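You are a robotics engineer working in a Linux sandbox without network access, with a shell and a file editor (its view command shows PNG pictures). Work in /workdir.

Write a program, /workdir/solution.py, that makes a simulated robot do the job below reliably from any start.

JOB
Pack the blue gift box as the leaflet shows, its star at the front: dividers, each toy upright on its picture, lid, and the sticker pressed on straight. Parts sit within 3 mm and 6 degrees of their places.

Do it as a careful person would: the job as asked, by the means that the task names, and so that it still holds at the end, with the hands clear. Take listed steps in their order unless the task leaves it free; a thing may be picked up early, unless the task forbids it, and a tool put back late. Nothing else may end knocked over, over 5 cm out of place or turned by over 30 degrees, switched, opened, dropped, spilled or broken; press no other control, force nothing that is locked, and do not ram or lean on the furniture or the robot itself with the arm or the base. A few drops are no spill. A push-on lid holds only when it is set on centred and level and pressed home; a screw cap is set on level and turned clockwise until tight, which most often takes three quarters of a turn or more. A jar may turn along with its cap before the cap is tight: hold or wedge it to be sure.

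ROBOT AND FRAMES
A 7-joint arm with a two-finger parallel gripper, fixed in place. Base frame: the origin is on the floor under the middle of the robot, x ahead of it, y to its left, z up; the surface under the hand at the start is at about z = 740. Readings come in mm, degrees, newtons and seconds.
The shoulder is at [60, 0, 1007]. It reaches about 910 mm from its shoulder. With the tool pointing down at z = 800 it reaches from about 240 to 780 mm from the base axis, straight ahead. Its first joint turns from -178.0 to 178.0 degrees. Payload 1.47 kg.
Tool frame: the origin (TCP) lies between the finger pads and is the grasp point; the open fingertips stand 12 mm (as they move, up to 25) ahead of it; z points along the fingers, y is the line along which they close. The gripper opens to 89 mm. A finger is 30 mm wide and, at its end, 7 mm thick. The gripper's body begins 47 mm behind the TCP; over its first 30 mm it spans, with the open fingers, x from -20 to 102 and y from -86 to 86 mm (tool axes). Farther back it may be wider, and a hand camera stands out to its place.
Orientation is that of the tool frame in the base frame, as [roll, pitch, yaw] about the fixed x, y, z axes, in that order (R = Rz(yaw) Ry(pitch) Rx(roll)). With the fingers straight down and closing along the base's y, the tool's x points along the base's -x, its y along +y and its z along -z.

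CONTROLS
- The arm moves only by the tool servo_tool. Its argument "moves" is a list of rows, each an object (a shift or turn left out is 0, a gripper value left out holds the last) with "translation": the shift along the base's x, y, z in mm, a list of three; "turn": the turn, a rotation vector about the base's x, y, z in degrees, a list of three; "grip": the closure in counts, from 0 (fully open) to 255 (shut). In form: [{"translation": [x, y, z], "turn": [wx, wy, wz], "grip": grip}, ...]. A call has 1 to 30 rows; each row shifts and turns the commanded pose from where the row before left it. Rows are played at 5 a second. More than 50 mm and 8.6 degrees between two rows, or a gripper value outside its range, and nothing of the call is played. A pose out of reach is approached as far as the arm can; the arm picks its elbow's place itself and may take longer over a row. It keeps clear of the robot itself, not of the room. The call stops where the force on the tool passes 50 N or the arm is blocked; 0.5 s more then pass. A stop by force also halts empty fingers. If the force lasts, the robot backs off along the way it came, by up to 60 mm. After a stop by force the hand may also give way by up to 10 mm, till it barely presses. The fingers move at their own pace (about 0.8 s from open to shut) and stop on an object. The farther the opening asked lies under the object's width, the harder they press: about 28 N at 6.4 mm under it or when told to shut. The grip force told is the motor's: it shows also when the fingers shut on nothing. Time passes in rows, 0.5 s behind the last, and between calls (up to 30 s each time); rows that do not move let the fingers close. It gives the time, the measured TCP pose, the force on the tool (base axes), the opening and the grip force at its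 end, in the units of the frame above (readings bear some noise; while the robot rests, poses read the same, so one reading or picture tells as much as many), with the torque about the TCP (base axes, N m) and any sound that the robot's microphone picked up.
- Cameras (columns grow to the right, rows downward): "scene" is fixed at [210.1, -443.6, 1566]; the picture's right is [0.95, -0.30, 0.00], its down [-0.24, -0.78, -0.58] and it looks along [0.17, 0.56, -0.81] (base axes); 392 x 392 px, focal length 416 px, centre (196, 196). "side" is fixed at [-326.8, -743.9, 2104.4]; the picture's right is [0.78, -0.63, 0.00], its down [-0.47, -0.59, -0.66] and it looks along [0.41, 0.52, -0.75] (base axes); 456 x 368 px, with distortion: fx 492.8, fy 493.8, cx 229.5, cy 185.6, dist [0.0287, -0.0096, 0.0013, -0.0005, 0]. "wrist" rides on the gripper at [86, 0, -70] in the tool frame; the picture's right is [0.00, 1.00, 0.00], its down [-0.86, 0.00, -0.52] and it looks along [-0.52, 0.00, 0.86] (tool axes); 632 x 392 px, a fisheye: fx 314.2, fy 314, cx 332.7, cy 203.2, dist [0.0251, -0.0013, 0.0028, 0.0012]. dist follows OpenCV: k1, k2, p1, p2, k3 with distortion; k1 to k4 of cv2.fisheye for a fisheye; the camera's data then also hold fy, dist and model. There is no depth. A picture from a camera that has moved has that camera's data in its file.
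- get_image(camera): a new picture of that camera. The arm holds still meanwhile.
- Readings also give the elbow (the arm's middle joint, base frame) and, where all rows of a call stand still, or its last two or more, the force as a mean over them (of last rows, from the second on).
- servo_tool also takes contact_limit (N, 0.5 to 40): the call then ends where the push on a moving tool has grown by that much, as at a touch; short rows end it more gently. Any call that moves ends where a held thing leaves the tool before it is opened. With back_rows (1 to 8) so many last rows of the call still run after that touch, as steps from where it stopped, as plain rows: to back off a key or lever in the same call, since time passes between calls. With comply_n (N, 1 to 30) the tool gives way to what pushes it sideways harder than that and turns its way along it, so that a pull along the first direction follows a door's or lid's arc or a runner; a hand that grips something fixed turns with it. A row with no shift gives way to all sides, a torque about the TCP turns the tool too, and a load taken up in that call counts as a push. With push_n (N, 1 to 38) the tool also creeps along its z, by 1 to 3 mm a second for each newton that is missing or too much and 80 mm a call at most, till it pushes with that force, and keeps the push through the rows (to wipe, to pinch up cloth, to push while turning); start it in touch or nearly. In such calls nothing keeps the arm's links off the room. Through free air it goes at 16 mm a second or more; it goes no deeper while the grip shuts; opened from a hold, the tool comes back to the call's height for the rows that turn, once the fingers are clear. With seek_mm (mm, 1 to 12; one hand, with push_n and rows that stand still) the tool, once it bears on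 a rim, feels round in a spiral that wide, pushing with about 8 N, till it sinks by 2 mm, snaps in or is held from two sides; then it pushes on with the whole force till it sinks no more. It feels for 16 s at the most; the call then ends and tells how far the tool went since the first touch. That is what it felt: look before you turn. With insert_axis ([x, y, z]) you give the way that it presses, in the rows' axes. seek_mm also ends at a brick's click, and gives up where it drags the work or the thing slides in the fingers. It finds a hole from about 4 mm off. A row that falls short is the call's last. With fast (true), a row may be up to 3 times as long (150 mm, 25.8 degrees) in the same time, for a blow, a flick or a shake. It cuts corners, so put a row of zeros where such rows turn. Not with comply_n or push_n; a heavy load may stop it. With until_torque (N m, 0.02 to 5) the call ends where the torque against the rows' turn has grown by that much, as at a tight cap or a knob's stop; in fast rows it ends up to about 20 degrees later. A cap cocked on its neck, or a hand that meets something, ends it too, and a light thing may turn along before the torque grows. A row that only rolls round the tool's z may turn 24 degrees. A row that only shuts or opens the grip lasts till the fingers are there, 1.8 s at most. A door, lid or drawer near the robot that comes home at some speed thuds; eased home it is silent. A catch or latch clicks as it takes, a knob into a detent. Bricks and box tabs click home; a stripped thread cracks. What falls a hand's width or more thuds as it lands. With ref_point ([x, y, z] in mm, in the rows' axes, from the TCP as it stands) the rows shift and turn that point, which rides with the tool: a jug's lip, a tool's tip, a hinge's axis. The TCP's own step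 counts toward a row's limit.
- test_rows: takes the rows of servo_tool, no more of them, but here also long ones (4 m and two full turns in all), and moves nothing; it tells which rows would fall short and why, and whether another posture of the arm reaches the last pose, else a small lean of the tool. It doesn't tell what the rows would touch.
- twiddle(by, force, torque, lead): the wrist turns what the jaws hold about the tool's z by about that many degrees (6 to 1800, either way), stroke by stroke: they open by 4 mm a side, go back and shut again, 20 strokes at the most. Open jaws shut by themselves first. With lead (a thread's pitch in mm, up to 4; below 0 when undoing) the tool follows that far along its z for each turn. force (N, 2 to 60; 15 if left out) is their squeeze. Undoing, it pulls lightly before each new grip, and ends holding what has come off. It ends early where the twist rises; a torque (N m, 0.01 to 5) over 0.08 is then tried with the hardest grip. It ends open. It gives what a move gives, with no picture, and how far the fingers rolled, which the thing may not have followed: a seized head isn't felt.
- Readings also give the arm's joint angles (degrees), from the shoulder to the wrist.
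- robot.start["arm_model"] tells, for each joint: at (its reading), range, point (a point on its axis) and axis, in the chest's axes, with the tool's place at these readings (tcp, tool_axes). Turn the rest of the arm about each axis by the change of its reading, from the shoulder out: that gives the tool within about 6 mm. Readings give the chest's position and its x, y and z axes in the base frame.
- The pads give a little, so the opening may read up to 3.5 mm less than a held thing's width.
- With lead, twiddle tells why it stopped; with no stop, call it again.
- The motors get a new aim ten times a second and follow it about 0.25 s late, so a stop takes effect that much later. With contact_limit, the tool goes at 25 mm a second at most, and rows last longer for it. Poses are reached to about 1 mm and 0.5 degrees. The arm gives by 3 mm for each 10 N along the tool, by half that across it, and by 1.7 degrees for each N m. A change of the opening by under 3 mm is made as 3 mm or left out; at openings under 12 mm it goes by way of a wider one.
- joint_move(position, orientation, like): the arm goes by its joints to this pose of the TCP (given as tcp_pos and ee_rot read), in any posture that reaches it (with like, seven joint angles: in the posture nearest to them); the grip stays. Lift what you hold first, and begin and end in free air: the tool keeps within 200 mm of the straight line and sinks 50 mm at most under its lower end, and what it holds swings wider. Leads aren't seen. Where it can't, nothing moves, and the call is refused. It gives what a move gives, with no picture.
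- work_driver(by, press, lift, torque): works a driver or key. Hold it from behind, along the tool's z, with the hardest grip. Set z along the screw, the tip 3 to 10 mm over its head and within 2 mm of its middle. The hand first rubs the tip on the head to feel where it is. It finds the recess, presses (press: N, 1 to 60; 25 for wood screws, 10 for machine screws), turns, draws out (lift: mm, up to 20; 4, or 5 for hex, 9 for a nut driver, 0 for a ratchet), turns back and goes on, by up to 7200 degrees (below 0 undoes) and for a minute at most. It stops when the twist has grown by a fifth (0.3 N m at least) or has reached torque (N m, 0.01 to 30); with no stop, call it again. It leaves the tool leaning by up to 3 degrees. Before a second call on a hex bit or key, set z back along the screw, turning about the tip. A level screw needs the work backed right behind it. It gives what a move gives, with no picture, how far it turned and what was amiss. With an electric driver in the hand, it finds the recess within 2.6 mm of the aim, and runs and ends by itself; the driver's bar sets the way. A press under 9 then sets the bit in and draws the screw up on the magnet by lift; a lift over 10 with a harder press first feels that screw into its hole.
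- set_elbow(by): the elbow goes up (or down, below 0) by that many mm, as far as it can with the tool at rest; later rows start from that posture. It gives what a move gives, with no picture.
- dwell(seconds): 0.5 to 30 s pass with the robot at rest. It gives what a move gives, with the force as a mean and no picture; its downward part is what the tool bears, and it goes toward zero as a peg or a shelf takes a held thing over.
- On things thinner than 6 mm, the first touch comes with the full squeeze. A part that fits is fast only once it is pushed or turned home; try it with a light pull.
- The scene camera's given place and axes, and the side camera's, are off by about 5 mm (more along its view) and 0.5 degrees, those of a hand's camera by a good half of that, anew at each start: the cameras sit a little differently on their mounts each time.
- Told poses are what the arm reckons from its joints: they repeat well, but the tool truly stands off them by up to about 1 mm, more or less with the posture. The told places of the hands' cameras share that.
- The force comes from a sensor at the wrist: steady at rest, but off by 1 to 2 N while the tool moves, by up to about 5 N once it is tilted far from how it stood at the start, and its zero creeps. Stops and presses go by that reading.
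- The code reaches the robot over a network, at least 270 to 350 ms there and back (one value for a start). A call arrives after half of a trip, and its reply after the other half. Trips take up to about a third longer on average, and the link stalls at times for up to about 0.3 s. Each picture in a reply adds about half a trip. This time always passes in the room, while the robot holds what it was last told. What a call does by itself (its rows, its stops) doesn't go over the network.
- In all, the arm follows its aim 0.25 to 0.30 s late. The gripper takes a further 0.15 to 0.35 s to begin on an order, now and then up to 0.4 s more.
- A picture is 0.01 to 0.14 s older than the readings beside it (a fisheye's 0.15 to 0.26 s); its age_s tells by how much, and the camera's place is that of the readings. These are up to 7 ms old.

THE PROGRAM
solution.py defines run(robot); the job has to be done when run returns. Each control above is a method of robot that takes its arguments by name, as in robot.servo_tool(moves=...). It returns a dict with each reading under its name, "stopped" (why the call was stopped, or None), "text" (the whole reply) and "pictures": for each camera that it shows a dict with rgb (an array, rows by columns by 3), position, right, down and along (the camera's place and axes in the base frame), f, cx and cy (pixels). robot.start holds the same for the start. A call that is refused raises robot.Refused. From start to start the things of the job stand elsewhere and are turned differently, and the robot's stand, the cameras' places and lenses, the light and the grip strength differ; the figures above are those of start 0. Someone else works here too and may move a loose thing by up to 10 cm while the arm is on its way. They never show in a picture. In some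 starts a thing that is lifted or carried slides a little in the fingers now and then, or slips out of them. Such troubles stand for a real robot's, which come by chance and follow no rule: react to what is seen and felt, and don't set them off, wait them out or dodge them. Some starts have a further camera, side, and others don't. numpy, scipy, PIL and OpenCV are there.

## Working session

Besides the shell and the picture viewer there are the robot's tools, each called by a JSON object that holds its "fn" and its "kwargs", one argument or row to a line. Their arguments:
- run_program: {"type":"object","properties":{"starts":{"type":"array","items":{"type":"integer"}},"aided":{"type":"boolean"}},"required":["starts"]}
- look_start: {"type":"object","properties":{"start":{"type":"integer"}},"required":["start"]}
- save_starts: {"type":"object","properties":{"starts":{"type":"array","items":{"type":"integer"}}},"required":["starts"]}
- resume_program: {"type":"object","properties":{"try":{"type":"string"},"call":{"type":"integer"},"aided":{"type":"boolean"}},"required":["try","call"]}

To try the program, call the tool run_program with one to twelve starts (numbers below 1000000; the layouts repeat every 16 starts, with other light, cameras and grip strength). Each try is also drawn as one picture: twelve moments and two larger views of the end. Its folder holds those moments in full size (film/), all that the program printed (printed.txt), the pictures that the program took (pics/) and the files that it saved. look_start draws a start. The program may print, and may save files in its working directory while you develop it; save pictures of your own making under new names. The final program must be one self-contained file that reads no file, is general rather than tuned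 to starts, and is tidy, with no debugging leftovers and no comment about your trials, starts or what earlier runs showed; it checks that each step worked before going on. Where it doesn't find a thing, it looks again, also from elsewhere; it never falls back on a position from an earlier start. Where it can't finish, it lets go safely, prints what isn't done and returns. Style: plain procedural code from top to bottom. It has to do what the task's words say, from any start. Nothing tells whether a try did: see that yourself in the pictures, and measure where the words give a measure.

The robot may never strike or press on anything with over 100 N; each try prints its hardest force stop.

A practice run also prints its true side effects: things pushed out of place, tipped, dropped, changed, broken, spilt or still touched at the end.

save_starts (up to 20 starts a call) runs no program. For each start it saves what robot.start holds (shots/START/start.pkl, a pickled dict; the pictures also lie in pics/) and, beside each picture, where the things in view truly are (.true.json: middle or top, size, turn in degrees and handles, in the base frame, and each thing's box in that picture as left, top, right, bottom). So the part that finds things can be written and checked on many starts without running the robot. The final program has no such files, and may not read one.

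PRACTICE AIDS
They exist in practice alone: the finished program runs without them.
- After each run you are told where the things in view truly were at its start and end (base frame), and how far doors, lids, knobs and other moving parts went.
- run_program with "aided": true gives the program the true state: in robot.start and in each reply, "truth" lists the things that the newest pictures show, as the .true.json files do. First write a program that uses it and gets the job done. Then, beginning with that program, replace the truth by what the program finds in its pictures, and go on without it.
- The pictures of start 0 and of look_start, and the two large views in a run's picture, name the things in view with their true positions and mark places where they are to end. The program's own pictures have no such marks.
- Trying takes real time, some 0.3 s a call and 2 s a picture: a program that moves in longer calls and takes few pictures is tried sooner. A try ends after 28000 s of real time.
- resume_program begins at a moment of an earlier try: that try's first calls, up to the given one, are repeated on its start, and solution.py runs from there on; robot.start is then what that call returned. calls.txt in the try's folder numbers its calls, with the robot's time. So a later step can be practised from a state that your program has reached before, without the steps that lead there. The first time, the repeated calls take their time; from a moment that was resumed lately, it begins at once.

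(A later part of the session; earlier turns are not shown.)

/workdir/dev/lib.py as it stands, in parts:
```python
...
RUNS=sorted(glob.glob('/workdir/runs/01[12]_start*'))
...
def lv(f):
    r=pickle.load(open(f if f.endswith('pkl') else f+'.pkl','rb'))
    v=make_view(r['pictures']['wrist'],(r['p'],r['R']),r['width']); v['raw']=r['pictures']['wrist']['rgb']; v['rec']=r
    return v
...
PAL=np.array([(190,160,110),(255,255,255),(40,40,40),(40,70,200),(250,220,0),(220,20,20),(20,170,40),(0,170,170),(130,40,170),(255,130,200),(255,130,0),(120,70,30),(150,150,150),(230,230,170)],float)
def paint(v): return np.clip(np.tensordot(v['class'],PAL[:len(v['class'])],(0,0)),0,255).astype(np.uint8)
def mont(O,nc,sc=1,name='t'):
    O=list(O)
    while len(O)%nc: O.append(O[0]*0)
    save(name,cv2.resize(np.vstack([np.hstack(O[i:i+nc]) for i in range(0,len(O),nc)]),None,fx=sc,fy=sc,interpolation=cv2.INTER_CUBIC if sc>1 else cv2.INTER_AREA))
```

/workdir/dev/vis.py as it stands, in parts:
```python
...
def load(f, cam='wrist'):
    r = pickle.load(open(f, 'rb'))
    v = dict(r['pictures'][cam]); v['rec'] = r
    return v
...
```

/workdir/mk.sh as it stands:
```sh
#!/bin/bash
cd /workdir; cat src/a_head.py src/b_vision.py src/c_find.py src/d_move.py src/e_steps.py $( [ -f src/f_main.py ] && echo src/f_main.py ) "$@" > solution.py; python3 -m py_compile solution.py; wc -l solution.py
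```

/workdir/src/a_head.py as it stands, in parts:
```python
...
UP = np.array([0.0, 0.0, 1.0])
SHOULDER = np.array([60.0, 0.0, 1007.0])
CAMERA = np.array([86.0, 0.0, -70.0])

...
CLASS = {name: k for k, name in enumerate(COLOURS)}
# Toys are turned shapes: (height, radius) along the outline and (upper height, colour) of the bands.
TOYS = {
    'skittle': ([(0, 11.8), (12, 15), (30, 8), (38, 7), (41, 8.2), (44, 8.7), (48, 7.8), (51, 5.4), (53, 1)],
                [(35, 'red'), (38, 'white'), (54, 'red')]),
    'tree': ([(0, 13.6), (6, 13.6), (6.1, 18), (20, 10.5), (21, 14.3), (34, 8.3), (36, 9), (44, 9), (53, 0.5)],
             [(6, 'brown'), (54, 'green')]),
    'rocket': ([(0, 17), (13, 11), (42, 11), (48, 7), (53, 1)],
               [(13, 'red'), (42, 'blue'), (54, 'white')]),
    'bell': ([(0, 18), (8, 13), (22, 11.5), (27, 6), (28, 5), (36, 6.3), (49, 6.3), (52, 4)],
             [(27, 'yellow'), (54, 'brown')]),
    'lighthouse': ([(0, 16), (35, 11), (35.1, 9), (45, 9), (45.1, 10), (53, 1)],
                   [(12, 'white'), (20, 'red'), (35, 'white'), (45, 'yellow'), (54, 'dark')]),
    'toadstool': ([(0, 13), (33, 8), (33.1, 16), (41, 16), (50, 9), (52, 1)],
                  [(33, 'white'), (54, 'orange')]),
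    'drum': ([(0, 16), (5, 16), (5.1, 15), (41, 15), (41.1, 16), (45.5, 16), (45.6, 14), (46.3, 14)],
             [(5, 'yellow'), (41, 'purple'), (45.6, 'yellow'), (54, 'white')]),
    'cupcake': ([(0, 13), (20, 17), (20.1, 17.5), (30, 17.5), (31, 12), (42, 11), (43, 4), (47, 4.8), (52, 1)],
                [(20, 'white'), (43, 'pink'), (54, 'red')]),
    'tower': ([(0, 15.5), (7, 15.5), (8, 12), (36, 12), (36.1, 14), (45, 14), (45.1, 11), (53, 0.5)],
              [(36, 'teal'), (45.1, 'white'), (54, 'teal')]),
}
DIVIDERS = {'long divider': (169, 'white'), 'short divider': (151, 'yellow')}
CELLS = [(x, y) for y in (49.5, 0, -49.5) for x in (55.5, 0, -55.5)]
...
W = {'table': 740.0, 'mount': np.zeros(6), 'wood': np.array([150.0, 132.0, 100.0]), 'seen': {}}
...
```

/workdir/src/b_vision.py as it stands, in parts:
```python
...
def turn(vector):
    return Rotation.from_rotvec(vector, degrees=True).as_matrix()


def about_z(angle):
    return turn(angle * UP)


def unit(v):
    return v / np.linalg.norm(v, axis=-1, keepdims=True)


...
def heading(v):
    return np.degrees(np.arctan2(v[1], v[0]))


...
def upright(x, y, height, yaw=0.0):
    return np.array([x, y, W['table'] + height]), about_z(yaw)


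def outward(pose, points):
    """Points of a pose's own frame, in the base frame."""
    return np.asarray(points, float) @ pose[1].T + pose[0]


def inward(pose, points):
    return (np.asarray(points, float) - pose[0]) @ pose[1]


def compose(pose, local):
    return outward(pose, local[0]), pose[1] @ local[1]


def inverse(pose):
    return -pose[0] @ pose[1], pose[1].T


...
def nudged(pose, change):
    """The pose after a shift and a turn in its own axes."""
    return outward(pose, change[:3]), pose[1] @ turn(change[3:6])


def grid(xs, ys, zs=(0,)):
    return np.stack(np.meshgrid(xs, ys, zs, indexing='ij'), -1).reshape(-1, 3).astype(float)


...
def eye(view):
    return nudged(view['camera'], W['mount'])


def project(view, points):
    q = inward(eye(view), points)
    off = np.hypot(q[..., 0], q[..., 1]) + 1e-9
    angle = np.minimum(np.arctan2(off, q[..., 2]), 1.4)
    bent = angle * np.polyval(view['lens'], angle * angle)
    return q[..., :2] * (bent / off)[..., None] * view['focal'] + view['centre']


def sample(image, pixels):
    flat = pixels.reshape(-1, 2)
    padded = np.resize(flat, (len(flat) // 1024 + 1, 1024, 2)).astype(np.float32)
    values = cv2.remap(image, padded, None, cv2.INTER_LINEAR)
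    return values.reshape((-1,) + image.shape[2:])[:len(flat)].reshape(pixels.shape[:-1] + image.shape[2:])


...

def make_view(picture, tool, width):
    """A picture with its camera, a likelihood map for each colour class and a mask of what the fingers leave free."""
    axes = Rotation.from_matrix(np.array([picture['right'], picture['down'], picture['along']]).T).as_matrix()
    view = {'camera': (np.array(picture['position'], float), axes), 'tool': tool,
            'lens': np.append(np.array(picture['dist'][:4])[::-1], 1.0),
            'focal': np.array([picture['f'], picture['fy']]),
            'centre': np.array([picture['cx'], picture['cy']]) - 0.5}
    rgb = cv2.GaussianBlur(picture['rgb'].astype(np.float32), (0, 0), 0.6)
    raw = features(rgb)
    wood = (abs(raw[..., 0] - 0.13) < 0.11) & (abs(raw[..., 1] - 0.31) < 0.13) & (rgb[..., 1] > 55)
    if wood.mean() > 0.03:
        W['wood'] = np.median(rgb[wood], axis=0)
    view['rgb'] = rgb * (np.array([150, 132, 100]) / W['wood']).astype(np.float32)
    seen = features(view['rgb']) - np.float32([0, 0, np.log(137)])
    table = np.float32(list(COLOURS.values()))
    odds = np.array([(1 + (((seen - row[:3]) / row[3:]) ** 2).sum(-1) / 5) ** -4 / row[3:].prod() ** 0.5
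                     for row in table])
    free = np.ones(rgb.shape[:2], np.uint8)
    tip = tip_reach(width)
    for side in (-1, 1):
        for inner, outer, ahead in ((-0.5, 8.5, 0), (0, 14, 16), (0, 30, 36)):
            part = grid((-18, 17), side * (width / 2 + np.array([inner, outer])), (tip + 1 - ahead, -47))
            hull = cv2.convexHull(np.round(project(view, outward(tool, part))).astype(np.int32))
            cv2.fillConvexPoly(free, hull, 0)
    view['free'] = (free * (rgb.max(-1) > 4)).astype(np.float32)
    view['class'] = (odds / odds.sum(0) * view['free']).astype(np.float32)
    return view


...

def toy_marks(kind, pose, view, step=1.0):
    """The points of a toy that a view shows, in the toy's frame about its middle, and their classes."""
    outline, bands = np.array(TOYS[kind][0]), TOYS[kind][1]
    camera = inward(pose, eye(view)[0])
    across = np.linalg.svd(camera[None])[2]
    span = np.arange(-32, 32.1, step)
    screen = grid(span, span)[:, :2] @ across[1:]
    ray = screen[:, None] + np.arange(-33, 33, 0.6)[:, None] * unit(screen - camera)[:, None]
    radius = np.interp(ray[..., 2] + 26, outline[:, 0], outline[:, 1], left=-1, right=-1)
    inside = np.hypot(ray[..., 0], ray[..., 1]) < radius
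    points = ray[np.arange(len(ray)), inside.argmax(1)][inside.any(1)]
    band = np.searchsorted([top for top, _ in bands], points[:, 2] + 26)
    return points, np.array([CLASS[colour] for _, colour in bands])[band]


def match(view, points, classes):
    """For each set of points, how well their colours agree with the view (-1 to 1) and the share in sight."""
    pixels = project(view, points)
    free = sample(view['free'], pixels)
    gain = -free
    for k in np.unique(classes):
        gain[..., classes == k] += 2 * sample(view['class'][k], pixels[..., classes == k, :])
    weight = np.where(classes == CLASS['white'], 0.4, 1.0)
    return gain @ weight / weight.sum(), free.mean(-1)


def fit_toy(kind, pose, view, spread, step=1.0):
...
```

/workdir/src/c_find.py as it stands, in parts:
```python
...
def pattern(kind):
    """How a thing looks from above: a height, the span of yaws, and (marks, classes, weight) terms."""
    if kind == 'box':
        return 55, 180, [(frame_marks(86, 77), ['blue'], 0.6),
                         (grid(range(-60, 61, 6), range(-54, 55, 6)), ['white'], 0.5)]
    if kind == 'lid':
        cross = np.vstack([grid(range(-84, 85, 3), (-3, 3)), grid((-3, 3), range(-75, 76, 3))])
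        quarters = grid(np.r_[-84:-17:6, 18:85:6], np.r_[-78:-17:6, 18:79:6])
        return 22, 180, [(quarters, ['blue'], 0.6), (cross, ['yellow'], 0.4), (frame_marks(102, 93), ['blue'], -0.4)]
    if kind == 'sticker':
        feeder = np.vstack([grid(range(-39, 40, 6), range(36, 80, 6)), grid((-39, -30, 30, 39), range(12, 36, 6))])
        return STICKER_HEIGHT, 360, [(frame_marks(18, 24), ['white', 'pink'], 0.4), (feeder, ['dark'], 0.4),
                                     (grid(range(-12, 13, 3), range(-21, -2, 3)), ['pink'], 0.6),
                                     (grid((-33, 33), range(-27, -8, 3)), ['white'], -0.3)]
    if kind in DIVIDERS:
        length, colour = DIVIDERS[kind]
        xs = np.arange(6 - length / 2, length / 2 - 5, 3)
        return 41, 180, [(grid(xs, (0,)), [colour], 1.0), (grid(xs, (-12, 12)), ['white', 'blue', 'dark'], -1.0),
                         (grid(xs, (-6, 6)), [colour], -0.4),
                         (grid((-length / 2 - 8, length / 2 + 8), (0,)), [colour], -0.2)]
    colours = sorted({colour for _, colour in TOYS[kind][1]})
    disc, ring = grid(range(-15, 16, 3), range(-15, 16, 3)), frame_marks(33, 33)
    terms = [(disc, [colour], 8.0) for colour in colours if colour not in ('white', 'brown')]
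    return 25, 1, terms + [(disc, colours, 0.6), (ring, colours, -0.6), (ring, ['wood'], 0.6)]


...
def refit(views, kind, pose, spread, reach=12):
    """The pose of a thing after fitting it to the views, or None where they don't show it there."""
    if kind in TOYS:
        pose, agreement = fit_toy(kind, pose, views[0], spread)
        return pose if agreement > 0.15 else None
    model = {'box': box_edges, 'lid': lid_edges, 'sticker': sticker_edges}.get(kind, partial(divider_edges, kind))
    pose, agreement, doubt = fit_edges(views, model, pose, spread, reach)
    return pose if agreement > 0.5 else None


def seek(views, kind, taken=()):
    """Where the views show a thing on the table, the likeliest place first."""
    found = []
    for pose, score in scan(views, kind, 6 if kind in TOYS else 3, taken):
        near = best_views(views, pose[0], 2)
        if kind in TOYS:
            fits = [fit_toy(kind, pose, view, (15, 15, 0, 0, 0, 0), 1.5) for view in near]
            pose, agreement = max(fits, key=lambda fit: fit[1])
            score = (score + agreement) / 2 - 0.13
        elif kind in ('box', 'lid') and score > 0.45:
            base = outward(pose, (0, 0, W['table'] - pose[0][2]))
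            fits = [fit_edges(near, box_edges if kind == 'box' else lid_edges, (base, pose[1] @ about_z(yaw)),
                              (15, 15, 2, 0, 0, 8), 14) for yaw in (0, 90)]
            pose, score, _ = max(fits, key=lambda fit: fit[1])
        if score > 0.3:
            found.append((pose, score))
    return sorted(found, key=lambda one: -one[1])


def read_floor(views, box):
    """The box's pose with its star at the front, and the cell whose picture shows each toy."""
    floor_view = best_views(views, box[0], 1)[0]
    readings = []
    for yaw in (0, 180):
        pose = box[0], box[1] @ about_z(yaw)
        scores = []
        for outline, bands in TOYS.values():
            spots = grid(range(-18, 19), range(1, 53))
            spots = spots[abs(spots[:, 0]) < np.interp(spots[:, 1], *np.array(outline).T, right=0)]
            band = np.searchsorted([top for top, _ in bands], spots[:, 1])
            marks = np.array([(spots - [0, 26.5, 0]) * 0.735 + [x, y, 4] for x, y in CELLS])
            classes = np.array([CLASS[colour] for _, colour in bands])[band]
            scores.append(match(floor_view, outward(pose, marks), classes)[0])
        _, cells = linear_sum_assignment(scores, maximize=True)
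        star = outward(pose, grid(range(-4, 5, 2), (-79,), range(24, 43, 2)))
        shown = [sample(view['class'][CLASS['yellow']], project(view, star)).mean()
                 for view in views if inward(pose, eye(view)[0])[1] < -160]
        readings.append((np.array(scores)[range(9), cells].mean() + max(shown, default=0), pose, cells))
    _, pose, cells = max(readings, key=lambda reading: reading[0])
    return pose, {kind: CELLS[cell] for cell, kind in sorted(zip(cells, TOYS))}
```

{"fn": "run_program", "kwargs": {
  "starts": [0],
  "aided": true
}}

```text
start 0: the program ran to its end; ended at 70 s after 72 calls; force stops 0; side effects: none; picture: runs/018_start0/film.png
truly, at the start (base frame, mm): toy gift box middle [479.0, 163.0, 771.0], turned -89.0 degrees; long divider middle [356.0, 451.0, 763.0], turned -77.0 degrees; short divider middle [323.0, 444.0, 763.0], turned -77.0 degrees; long divider middle [423.0, 466.0, 763.0], turned -77.0 degrees; short divider middle [390.0, 459.0, 763.0], turned -77.0 degrees; wooden skittle middle [333.0, -241.0, 766.0], turned -172.0 degrees; wooden tree middle [415.0, -26.0, 766.0], turned -120.0 degrees; wooden rocket middle [562.0, -111.0, 766.0], turned -168.0 degrees; wooden bell middle [590.0, 23.0, 766.0], turned 13.0 degrees; wooden lighthouse middle [356.0, 197.0, 766.0], turned 69.0 degrees; wooden toadstool middle [279.0, 25.0, 766.0], turned -101.0 degrees; wooden drum middle [290.0, 252.0, 763.0], turned -27.0 degrees; wooden cupcake middle [349.0, 280.0, 766.0], turned -160.0 degrees; wooden tower middle [391.0, -210.0, 766.0], turned -69.0 degrees; ribboned lid middle [547.0, 405.0, 762.0], turned -90.0 degrees; gift sticker middle [610.0, -116.0, 816.0], turned -96.0 degrees
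truly, at the end (base frame, mm): toy gift box middle [479.0, 163.0, 771.0], turned -89.0 degrees; long divider middle [356.0, 451.0, 763.0], turned -77.0 degrees; short divider middle [323.0, 444.0, 763.0], turned -77.0 degrees; long divider middle [423.0, 466.0, 763.0], turned -77.0 degrees; short divider middle [390.0, 459.0, 763.0], turned -77.0 degrees; wooden skittle middle [333.0, -241.0, 766.0], turned -172.0 degrees; wooden tree middle [415.0, -26.0, 766.0], turned -120.0 degrees; wooden rocket middle [562.0, -111.0, 766.0], turned -168.0 degrees; wooden bell middle [590.0, 23.0, 766.0], turned 13.0 degrees; wooden lighthouse middle [356.0, 197.0, 766.0], turned 69.0 degrees; wooden toadstool middle [279.0, 25.0, 766.0], turned -101.0 degrees; wooden drum middle [290.0, 252.0, 763.0], turned -27.0 degrees; wooden cupcake middle [349.0, 280.0, 766.0], turned -160.0 degrees; wooden tower middle [391.0, -210.0, 766.0], turned -69.0 degrees; ribboned lid middle [547.0, 405.0, 762.0], turned -90.0 degrees; gift sticker middle [610.0, -116.0, 816.0], turned -96.0 degrees
jm [-0.1  1.1  0.5] [179.8, 0.0, -179.8] [-0.37  0.83  0.33]
tiny
[[ 0.5  0.5  0.5  0.5  1.5  1.4  2.   2.7  2.6  2.6]
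 [-0.3 -0.2 -0.2 -0.2 -0.6 -0.6  0.3  0.   0.1  0.1]
 [ 0.1  0.1  0.1  0.1  0.3  0.3  0.3  0.3  0.3  0.3]
 [ 0.3  0.2  0.2  0.2  1.1  1.1  1.6  2.5  2.4  2.4]
 [-0.4 -0.4 -0.4 -0.4 -0.8 -0.8  0.1 -0.1 -0.1 -0.1]
 [ 0.1  0.1  0.1  0.1  0.4  0.4  0.3  0.3  0.2  0.3]
 [-0.  -0.  -0.  -0.   0.   0.  -0.  -0.  -0.  -0. ]]
updown
[[ 2.3  3.2  3.2  2.9  2.8  3.   2.8  3.2  2.8  3. ]
 [ 0.2  0.   0.3 -0.8  0.2 -0.5 -0.2 -0.4 -0.4 -0.5]
 [ 7.8  0.   8.4 -0.6  8.7 -0.3  8.2 -0.4  7.8  0.1]
 [ 2.1  2.6  2.6  2.4  2.7  2.5  2.5  2.7  2.4  2.4]
 [-0.  -0.2  0.  -1.   0.1 -0.7 -0.6 -0.6 -0.5 -0.7]
 [ 7.8 -0.2  8.4 -0.3  8.3 -0.3  8.1 -0.2  7.6  0.1]
 [ 0.  -0.   0.   0.  -0.  -0.  -0.  -0.   0.  -0. ]]
jm [-0.2 -0.4 -0.2] [-179.8, 0.1, 180.0] [-0.7  -1.3  -0.17]
updown
[[ 0.3  0.   0.3 -0.1]
 [ 0.2 -0.3 -0.1 -0.3]
 [-7.9 -0.5 -8.2  0.3]
 [-0.1 -0.5 -0.2 -0.4]
 [-0.1 -0.6 -0.6 -0.5]
 [-8.  -0.4 -8.5  0. ]
 [ 0.1  0.1  0.1  0.1]]
jm [-1.3  1.1 -0.3] [-179.7, 0.2, -179.9] [-0.85 -0.37 -0.57]
updown
[[ 0.2  0.1  0.2 -0.1]
 [ 0.2 -0.3  0.3 -0.4]
 [-8.2 -0.9 -8.  -0.2]
 [-0.  -0.3 -0.3 -0.4]
 [-0.1 -0.2 -0.2 -0.6]
 [-8.2 -0.4 -8.2  0.1]
 [-0.  -0.  -0.  -0. ]]
jm [-0.2  0.  -0.9] [-179.9, 0.0, -180.0] [-0.78  0.11 -0.58]
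updown
[[ 0.  -0.1 -0.2  0.2]
 [ 0.1  0.1 -0.1 -0.2]
 [-8.5  0.3 -8.1  0.2]
 [-0.4 -0.4 -0.5 -0.2]
 [-0.1 -0.3 -0.1 -0.7]
 [-8.1  0.2 -7.9  0.1]
 [-0.  -0.  -0.  -0. ]]
```

```bash
cd /workdir/runs/018_start0/pics; ls | head -6; python3 - <<'E'
import cv2,glob,json,numpy as np
F=sorted(glob.glob('*wrist.png'))[1:22]
g=lambda f:cv2.GaussianBlur(cv2.imread(f,0).astype(np.float32),(0,0),1)[20:180,230:430]
ref=g(F[1])
for f in F:
    w=np.eye(2,3,dtype=np.float32)
    try: _,w=cv2.findTransformECC(ref,g(f),w,cv2.MOTION_TRANSLATION)
    except Exception as e: pass
    print(f,w[:,2].round(2),json.load(open(f[:-3]+'json'))['position'])
E
```

```text
000_scene.json
000_scene.png
000_side.json
000_side.png
000_wrist.json
000_wrist.png
002_wrist.png [-1.61  0.7 ] [363.4, 100.1, 1000.6]
004_wrist.png [0. 0.] [364.1, 98.9, 1000.4]
007_wrist.png [-0.09  0.1 ] [364.0, 98.9, 1000.4]
009_wrist.png [-0.07  0.1 ] [364.0, 98.9, 1000.4]
011_wrist.png [-0.06  0.12] [364.0, 98.9, 1000.4]
014_wrist.png [ 0.35 -1.24] [364.9, 98.4, 1000.6]
016_wrist.png [ 0.32 -1.17] [364.9, 98.4, 1000.6]
018_wrist.png [-0.83 -1.55] [365.4, 99.4, 1000.6]
021_wrist.png [-0.4  -2.68] [366.3, 99.2, 1000.6]
023_wrist.png [-0.45 -2.61] [366.2, 99.2, 1000.5]
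025_wrist.png [-0.43 -2.65] [366.2, 99.2, 1000.6]
028_wrist.png [-0.53 -5.12] [365.9, 99.2, 1008.0]
030_wrist.png [-0.37 -2.62] [366.4, 99.1, 1000.1]
032_wrist.png [-0.91 -5.55] [366.4, 99.3, 1008.6]
035_wrist.png [ 0.5  -2.49] [366.2, 98.3, 999.9]
037_wrist.png [-1.03 -5.7 ] [366.5, 99.4, 1008.6]
039_wrist.png [ 0.4  -2.44] [366.3, 98.6, 1000.0]
042_wrist.png [-0.11 -5.6 ] [366.3, 98.7, 1008.4]
044_wrist.png [ 0.17 -2.73] [366.5, 98.7, 1000.1]
046_wrist.png [-0.13 -5.29] [366.1, 98.7, 1007.8]
049_wrist.png [ 0.21 -2.39] [366.2, 98.6, 1000.4]
```

```bash
cd /workdir; python3 - <<'E'
s=open('src/b_vision.py').read()
a=s.index('def toy_marks(')
s=s[:a]+'''def toy_rings(kind):
    """Rings along a toy's outline, about its middle, and the class of each band between two of them."""
    outline, bands = np.array(TOYS[kind][0]), TOYS[kind][1]
    tops = np.array([top for top, _ in bands])
    heights = np.union1d(outline[:, 0], tops[:-1])
    circle = np.array([about_z(angle)[:, 0] for angle in range(0, 360, 15)])
    rings = np.interp(heights, *outline.T)[:, None, None] * circle + (heights - 26)[:, None, None] * UP
    return rings, [CLASS[bands[k][1]] for k in np.searchsorted(tops, heights[1:] - 0.01)]


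def window(view, place, size):
    """The part of a view about a place, at size mm to a pixel: what each class gains and weighs at each pixel."""
    camera = eye(view)[0]
    axes = np.linalg.svd((place - camera)[None])[2][[1, 2]]
    axes = np.vstack([axes, unit(place - camera)]).T
    span = np.arange(-55, 55, size)
    pixels = project(view, place + grid(span, span)[:, [1, 0]] @ axes[:, :2].T)
    weights = sample(view['free'], pixels) * np.where(np.arange(len(CLASS)) == CLASS['white'], 0.4, 1.0)[:, None]
    gains = (2 * np.array([sample(layer, pixels) for layer in view['class']]) - 1) * weights
    return {'eye': (camera, axes), 'focal': np.linalg.norm(place - camera) / size, 'centre': 55 / size,
            'shape': (len(span), len(span)), 'gains': gains, 'weights': weights}


def cover(rings, classes, pose, part):
    """Paints a toy into a window. Gives what its colours gain there and the weight of the pixels that it covers."""
    seen = inward(part['eye'], outward(pose, rings))
    pixels = np.int32(16 * (seen[..., :2] / seen[..., 2:] * part['focal'] + part['centre']))
    canvas = np.zeros(part['shape'], np.uint8)
    middles = (rings[1:, 0, 2] + rings[:-1, 0, 2]) / 2
    for k in np.argsort(-abs(middles - inward(pose, part['eye'][0])[2])):
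        cv2.fillConvexPoly(canvas, cv2.convexHull(pixels[k:k + 2].reshape(-1, 2)), classes[k], shift=4)
    painted = np.flatnonzero(canvas)
    where = canvas.ravel()[painted], painted
    return part['gains'][where].sum(), part['weights'][where].sum()


def fit_toy(views, kind, pose, spread, size=0.5):
    """Moves a toy, within the spread in its own axes, until it covers its colours. Gives the pose and the agreement."""
    spread = np.array(spread, float)
    rings, classes = toy_rings(kind)
    parts = [window(view, pose[0], size) for view in views]
    moves = np.diag([1, 1, 1, 2.5, 2.5, 2.5])[spread > 0]
    pairs = [a + sign * b for k, a in enumerate(moves) for b in moves[:k] for sign in (-1, 1)]
    moves = np.vstack([moves] + pairs)

    def worth(change):
        gain, weight = np.sum([cover(rings, classes, nudged(pose, change), part) for part in parts], axis=0) * size ** 2
        return gain - 5 * ((change / np.maximum(spread, 1e-6)) ** 2).sum(), gain / max(weight, 300 * len(views))

    x = np.zeros(6)
    best = worth(x)
    for step in size * np.array([8, 4, 2, 1, 0.5]):
        for _ in range(10):
            before = best
            for change in np.vstack([moves, -moves]):
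                tried = worth(x + step * change)
                if tried[0] > best[0]:
                    x, best = x + step * change, tried
            if best is before:
                break
    return nudged(pose, x), best[1]
'''
s=s.replace("def make_view(picture, tool, width):","def make_view(picture, width):")
s=s.replace("""    view = {'camera': (np.array(picture['position'], float), axes), 'tool': tool,
""","""    camera = np.array(picture['position'], float), axes
    tool = compose(camera, inverse((CAMERA, about_z(90) @ turn([-31.15, 0, 0]))))
    view = {'camera': camera, 'tool': tool,
""")
open('src/b_vision.py','w').write(s)
s=open('src/a_head.py').read()
s=s.replace("CAMERA = np.array([86.0, 0.0, -70.0])","CAMERA = np.array([86.3, -0.2, -70.2])")
open('src/a_head.py','w').write(s)
s=open('src/c_find.py').read()
s=s.replace("fit_toy(kind, pose, views[0], spread)","fit_toy(views, kind, pose, spread)").replace("fit_toy(kind, pose, view, (15, 15, 0, 0, 0, 0), 1.5)","fit_toy([view], kind, pose, (15, 15, 0, 0, 0, 0), 1.0)")
s=s.replace('''def read_floor(''','''def match(view, points, classes):
    """For each set of points, how well their colours agree with the view, from -1 to 1."""
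    pixels = project(view, points)
    gain = -sample(view['free'], pixels)
    for k in np.unique(classes):
        gain[..., classes == k] += 2 * sample(view['class'][k], pixels[..., classes == k, :])
    weight = np.where(classes == CLASS['white'], 0.4, 1.0)
    return gain @ weight / weight.sum()


def read_floor(''').replace("classes)[0])","classes))")
s=s.replace("    if kind in TOYS:\n        pose, agreement = fit_toy(views, kind, pose, spread)","    if kind in TOYS:\n        pose, agreement = fit_toy(views, kind, pose, (*spread[:5], 0))")
open('src/c_find.py','w').write(s)
s=open('dev/lib.py').read()
s=s.replace("make_view(r['pictures']['wrist'],(r['p'],r['R']),r['width'])","make_view(r['pictures']['wrist'],r['width'])")
s+='''
def lw(n):
    f=n if n.startswith('/') else '/workdir/runs/'+n; f=f[:-4] if f.endswith('.pkl') else f
    W.update(pickle.load(open(f+'.pkl','rb')).get('W',{})); return lv(f)
def tru(v,kind,near=None):
    T=[t for t in v['rec']['truth'] if kind in t['name']]
    return min(T,key=lambda t:np.linalg.norm(t['centre']-(v['tool'][0] if near is None else near))) if T else None
def piclog(run):
    import re
    return [(m.group(1),l) for l in open(f'/workdir/runs/{run}/log.txt') if (m:=re.match(r'#\\d+ (p\\d+)',l))]
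def draw_toy(im,v,kind,pose,sc=1,off=(0,0),col=(0,255,0)):
    for r in toy_rings(kind)[0]: cv2.polylines(im,[np.int32(((project(v,outward(pose,r))-off+.5)*sc)*16)],True,col,1,cv2.LINE_AA,4)
'''
open('dev/lib.py','w').write(s)
E
cd dev; cat > t6.py <<'E'
from lib import *
C=pickle.load(open('cal.pkl','rb'))
R={k:[] for k in TOYS}; O=[]
t0=time.time()
for d in RUNS:
    W['mount']=C[d][0]; W['table']=C[d][1][0][2]
    for k in TOYS:
        v=lv(f'{d}/{k}'); t=tru(v,k)
        if t is None: continue
        g=upright(t['centre'][0]+4,t['centre'][1]-3,25.3,heading(v['tool'][1][:,1])-90)
        p,q=fit_toy([v],k,g,(15,15,0,0,0,0)); R[k].append(np.r_[((p[0]-t['centre'])@g[1])[:2],q])
        if d in RUNS[:2]:
            c=project(v,p[0]).astype(int)-50; im=cv2.resize(v['raw'][c[1]:c[1]+100,c[0]:c[0]+100],None,fx=3,fy=3,interpolation=cv2.INTER_CUBIC); 
            if d==RUNS[0]: O.append(im.copy()); draw_toy(im,v,k,p,3,c); O.append(im)
print(time.time()-t0)
for k in R: a=np.array(R[k]); print(k,np.median(a,0),a.std(0),a[:,2].min().round(2))
mont(O,6)
E
python3 t6.py
```

```text
10.759269952774048
skittle [ 0.34 -0.06  0.87] [0.66 0.84 0.01] 0.85
tree [ 0.88 -0.12  0.98] [0.56 0.51 0.01] 0.95
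rocket [0.5  0.11 0.71] [0.69 0.71 0.06] 0.52
bell [ 0.75 -0.04  0.84] [0.78 0.59 0.01] 0.83
lighthouse [ 0.97 -0.35  0.31] [0.55 0.54 0.08] 0.08
toadstool [1.08 0.16 0.83] [0.8  0.56 0.02] 0.8
drum [ 1.06 -0.35  0.53] [0.71 0.55 0.03] 0.48
cupcake [0.61 0.11 0.74] [0.59 0.68 0.01] 0.71
tower [ 0.73 -0.09  0.84] [0.88 0.43 0.02] 0.8
```

View /workdir/v/t.png

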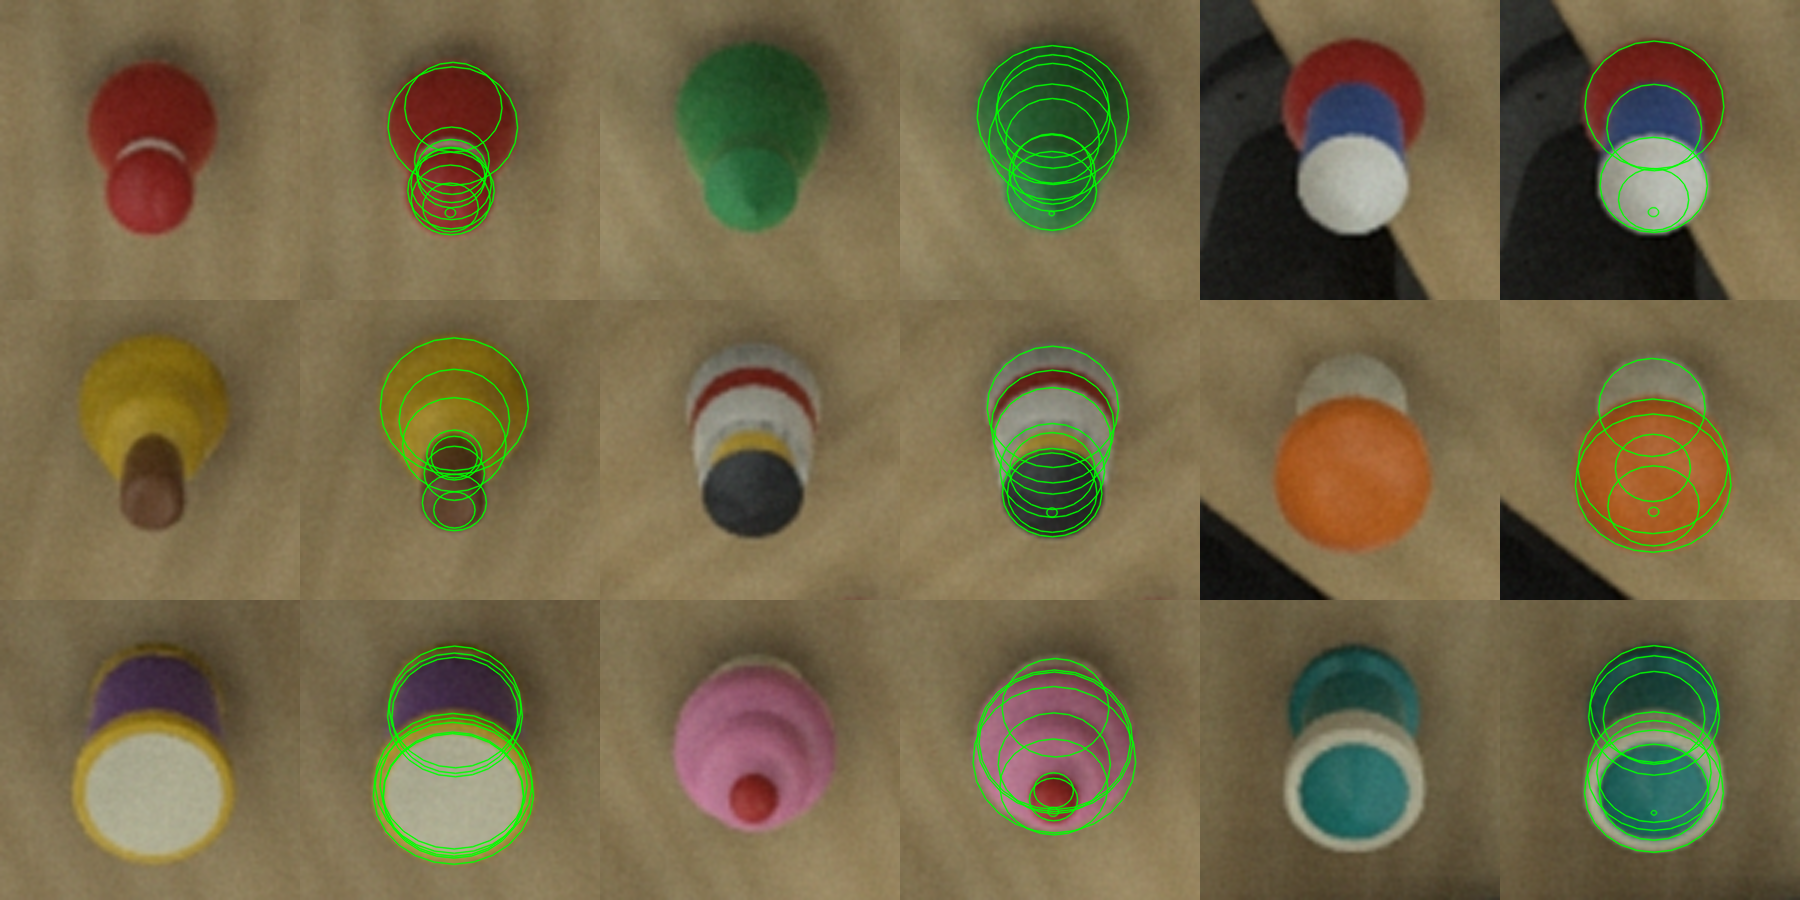

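```bash
cd /workdir/dev; cat > t5.py <<'E'
from lib import *
C=pickle.load(open('cal.pkl','rb')); O=[]
for d in RUNS:
    W['mount']=C[d][0]; W['table']=C[d][1][0][2]
    v=lv(f'{d}/lighthouse'); t=tru(v,'lighthouse'); c=project(v,np.array(t['centre'])).astype(int)-50
    O+=[cv2.resize(im[c[1]:c[1]+100,c[0]:c[0]+100],(200,200)) for im in (v['raw'],paint(v))]
for r in ('017_start1','017_start2','017_start4'):
    for n,l in piclog(r):
        if 'HELD wooden lighthouse' in l and 'lower' in l or 'HELD wooden drum' in l and 'take' in l or 'HELD wooden toad' in l and 'lower' in l:
            v=lw(f'{r}/{n}'); O+=[cv2.resize(im[160:320,253:413],(200,200)) for im in (v['raw'],paint(v))]
mont(O,10)
E
python3 t5.py
```

```text
(no output)
```

View /workdir/v/t.png

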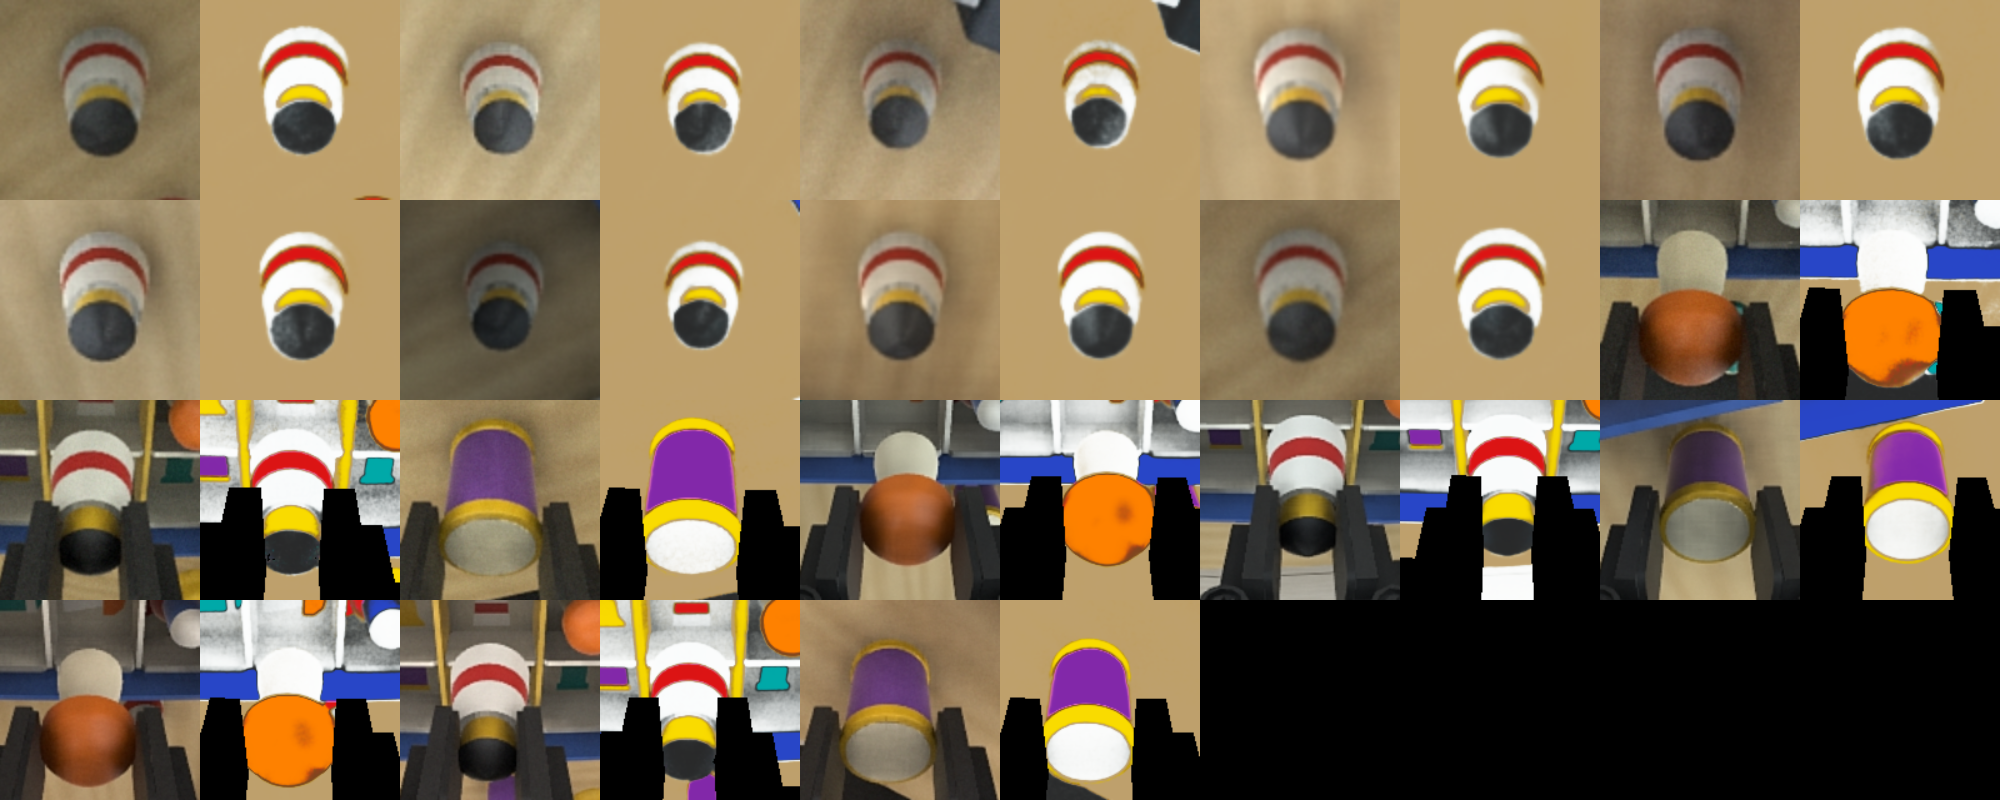

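```bash
cd /workdir/dev; cat > t7.py <<'E'
from lib import *
C=pickle.load(open('cal.pkl','rb'))
out={}; O=[]
for k in TOYS:
    D=[]
    def add(v):
        t=tru(v,k)
        if t is None or t['tilt']>1: return
        g=upright(t['centre'][0],t['centre'][1],26); p,q=fit_toy([v],k,g,(15,15,0,0,0,0)); D.append([p,window(v,p[0],0.3)])
    for d in RUNS[::2]:
        W['mount']=C[d][0]; W['table']=C[d][1][0][2]; add(lv(f'{d}/{k}'))
    for r in ('017_start1','017_start2','017_start4'):
        for n,l in piclog(r):
            if f'HELD wooden {k}' in l and '<take' in l: add(lw(f'{r}/{n}'))
    def tot():
        rings,cl=toy_rings(k); a=np.array([cover(rings,cl,p,w) for p,w in D]); return a[:,0].sum(),a[:,0]/a[:,1]
    o0=np.array(TOYS[k][0],float); o=o0.copy(); b=[list(x) for x in TOYS[k][1]]; b0=np.array([x[0] for x in b])
    def val():
        TOYS[k]=([tuple(x) for x in o],[tuple(x) for x in b])
        if (np.diff(o[:,0])<0.09).any() or (o[:,1]<0.3).any(): return -1e9
        return tot()[0]-30*((o-o0)**2).sum()-10*((np.array([x[0] for x in b])-b0)**2).sum()
    q0=tot()[1]; best=val()
    for st in (1,1,.5,.5,.5):
        for i in range(len(o)):
            for j in (0,1):
                if i==0 and j==0: continue
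                for s in (st,-st):
                    old=o.copy(),[list(x) for x in b]
                    if j==1: o[i,1]+=s
                    else:
                        h=o[i,0]; o[abs(o[:,0]-h)<.15,0]+=s
                        for x in b:
                            if abs(x[0]-h)<.15: x[0]+=s
                    n=val()
                    if n>best: best=n; break
                    o[:]=old[0]; b[:]=old[1]
        for x in b[:-1]:
            for s in (st,-st):
                x[0]+=s; n=val()
                if n>best: best=n; break
                x[0]-=s
        val(); rings,cl=toy_rings(k)
        for e in D:
            for _ in range(2):
                c=[(e[0][0]+[dx,dy,0],e[0][1]) for dx in (0,-.2,.2) for dy in (0,-.2,.2)]; e[0]=max(c,key=lambda p:cover(rings,cl,p,e[1])[0])
        best=val()
    print(repr(k),':',([(round(float(h),1),round(float(r),1)) for h,r in o],[(round(float(h),1),c) for h,c in b]),'#',q0.mean().round(2),tot()[1].round(2),flush=True)
E
python3 t7.py
```

```text
'skittle' : ([(0.0, 11.8), (11.0, 15.0), (30.5, 7.5), (38.0, 7.0), (40.0, 8.2), (44.0, 8.7), (47.5, 7.8), (50.0, 5.4), (53.0, 1.0)], [(35.0, 'red'), (38.5, 'white'), (54.0, 'red')]) # 0.87 [0.89 0.9  0.87 0.88 0.86 0.89 0.89 0.9 ]
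'tree' : ([(0.0, 13.6), (6.0, 13.6), (6.1, 18.0), (20.0, 10.5), (22.0, 14.8), (34.0, 8.3), (36.0, 9.0), (45.0, 9.0), (53.0, 0.5)], [(6.0, 'brown'), (54.0, 'green')]) # 0.95 [0.98 0.97 0.97 0.97 0.96 0.95 0.86 0.86]
'rocket' : ([(0.0, 17.0), (13.0, 11.0), (42.5, 11.0), (48.0, 7.0), (53.0, 1.0)], [(13.0, 'red'), (41.5, 'blue'), (54.0, 'white')]) # 0.71 [0.74 0.54 0.72 0.73 0.7  0.78 0.76 0.76]
'bell' : ([(0.0, 19.0), (8.0, 13.5), (22.0, 11.5), (27.0, 6.0), (29.0, 5.0), (37.0, 6.3), (47.0, 6.3), (50.0, 3.0)], [(29.0, 'yellow'), (54.0, 'brown')]) # 0.81 [0.89 0.89 0.89 0.89 0.9  0.87 0.72 0.85]
'lighthouse' : ([(0.0, 16.0), (35.0, 11.0), (35.1, 9.0), (45.0, 8.5), (45.1, 9.5), (52.5, 0.5)], [(11.5, 'white'), (19.5, 'red'), (35.5, 'white'), (45.0, 'yellow'), (54.0, 'dark')]) # 0.39 [0.56 0.25 0.52 0.48 0.53 0.74 0.55 0.71]
'toadstool' : ([(0.0, 12.5), (33.0, 8.0), (33.1, 16.0), (40.0, 16.0), (48.5, 8.0), (52.0, 1.0)], [(33.0, 'white'), (54.0, 'orange')]) # 0.79 [0.89 0.87 0.88 0.86 0.87 0.82 0.85 0.73]
'drum' : ([(0.0, 16.0), (5.5, 15.0), (5.6, 14.0), (40.5, 14.0), (40.6, 16.0), (45.0, 16.5), (45.1, 13.0), (46.8, 13.5)], [(5.5, 'yellow'), (40.5, 'purple'), (45.6, 'yellow'), (54.0, 'white')]) # 0.56 [0.58 0.6  0.63 0.58 0.52 0.79 0.52 0.76]
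'cupcake' : ([(0.0, 10.5), (19.5, 16.5), (19.6, 17.5), (29.5, 16.5), (31.0, 12.0), (41.0, 10.0), (43.5, 4.0), (47.0, 4.8), (52.5, 1.5)], [(19.5, 'white'), (45.0, 'pink'), (54.0, 'red')]) # 0.68 [0.86 0.84 0.86 0.87 0.86 0.7  0.7  0.7  0.67]
'tower' : ([(0.0, 15.0), (6.0, 15.5), (8.0, 11.5), (36.0, 11.5), (36.1, 14.0), (45.0, 14.0), (45.1, 11.0), (53.0, 0.5)], [(36.0, 'teal'), (45.1, 'white'), (54.0, 'teal')]) # 0.85 [0.89 0.87 0.87 0.9  0.87 0.88 0.85 0.86]
```

```bash
cd /workdir; python3 - <<'E'
s=open('src/a_head.py').read()
a=s.index("TOYS = {"); b=s.index("DIVIDERS =")
s=s[:a]+'''TOYS = {
    'skittle': ([(0, 11.8), (11, 15), (30.5, 7.5), (38, 7), (40, 8.2), (44, 8.7), (47.5, 7.8), (50, 5.4), (53, 1)],
                [(35, 'red'), (38.5, 'white'), (54, 'red')]),
    'tree': ([(0, 13.6), (6, 13.6), (6.1, 18), (20, 10.5), (21.5, 14.5), (34, 8.3), (36, 9), (45, 9), (53, 0.5)],
             [(6, 'brown'), (54, 'green')]),
    'rocket': ([(0, 17), (13, 11), (42, 11), (48, 7), (53, 1)],
               [(13, 'red'), (42, 'blue'), (54, 'white')]),
    'bell': ([(0, 18.5), (8, 13.5), (22, 11.5), (27, 6), (29, 5), (37, 6.3), (47, 6.3), (51, 3)],
             [(29, 'yellow'), (54, 'brown')]),
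    'lighthouse': ([(0, 16), (35, 11), (35.1, 8.7), (45, 8.7), (45.1, 9.7), (52.5, 0.5)],
                   [(11.5, 'white'), (19.5, 'red'), (35.1, 'white'), (45, 'yellow'), (54, 'dark')]),
    'toadstool': ([(0, 12.5), (33, 8), (33.1, 16), (40, 16), (48.5, 8), (52, 1)],
                  [(33, 'white'), (54, 'orange')]),
    'drum': ([(0, 16), (5.5, 16), (5.6, 14.3), (40.5, 14.3), (40.6, 16), (45.3, 16), (45.4, 13.5), (46.3, 13.5)],
             [(5.5, 'yellow'), (40.5, 'purple'), (45.4, 'yellow'), (54, 'white')]),
    'cupcake': ([(0, 12), (19.5, 16.5), (19.6, 17.3), (29.5, 16.7), (31, 12), (41, 10.5), (43.5, 4), (47, 4.8), (52.5, 1)],
                [(19.5, 'white'), (44, 'pink'), (54, 'red')]),
    'tower': ([(0, 15.3), (6, 15.3), (8, 11.5), (36, 11.5), (36.1, 14), (45, 14), (45.1, 11), (53, 0.5)],
              [(36, 'teal'), (45.1, 'white'), (54, 'teal')]),
}
'''+s[b:]
open('src/a_head.py','w').write(s)
s=open('src/c_find.py').read()
s=s.replace("return 25, 1, terms","return 26, 1, terms")
open('src/c_find.py','w').write(s)
E
cd dev; cat > t5.py <<'E'
from lib import *
C=pickle.load(open('cal.pkl','rb')); O=[]
for k in ('lighthouse','rocket','drum'):
  for d in RUNS[1:4]:
    W['mount']=C[d][0]; W['table']=C[d][1][0][2]
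    v=lv(f'{d}/{k}'); t=tru(v,k); p,q=fit_toy([v],k,upright(*t['centre'][:2],26),(15,15,0,0,0,0)); part=window(v,p[0],0.3); rings,classes=toy_rings(k)
    seen = inward(part['eye'], outward(p, rings)); pixels = np.int32(16 * (seen[..., :2] / seen[..., 2:] * part['focal'] + part['centre'])); canvas = np.zeros(part['shape'], np.uint8)
    middles = (rings[1:, 0, 2] + rings[:-1, 0, 2]) / 2
    for j in np.argsort(-abs(middles - inward(p, part['eye'][0])[2])): cv2.fillConvexPoly(canvas, cv2.convexHull(pixels[j:j + 2].reshape(-1, 2)), classes[j], shift=4)
    g=(part['gains']/np.maximum(part['weights'],1e-3))[canvas.ravel(),np.arange(canvas.size)].reshape(canvas.shape)
    am=(part['gains']/np.maximum(part['weights'],1e-3)).argmax(0).reshape(canvas.shape)
    O+=[PAL[x][70:-70,70:-70].astype(np.uint8) for x in (am,canvas)]+[np.repeat(np.uint8((g+1)*127)[70:-70,70:-70,None],3,2)]
mont(O,9,0.9)
E
python3 t5.py
```

```text
(no output)
```

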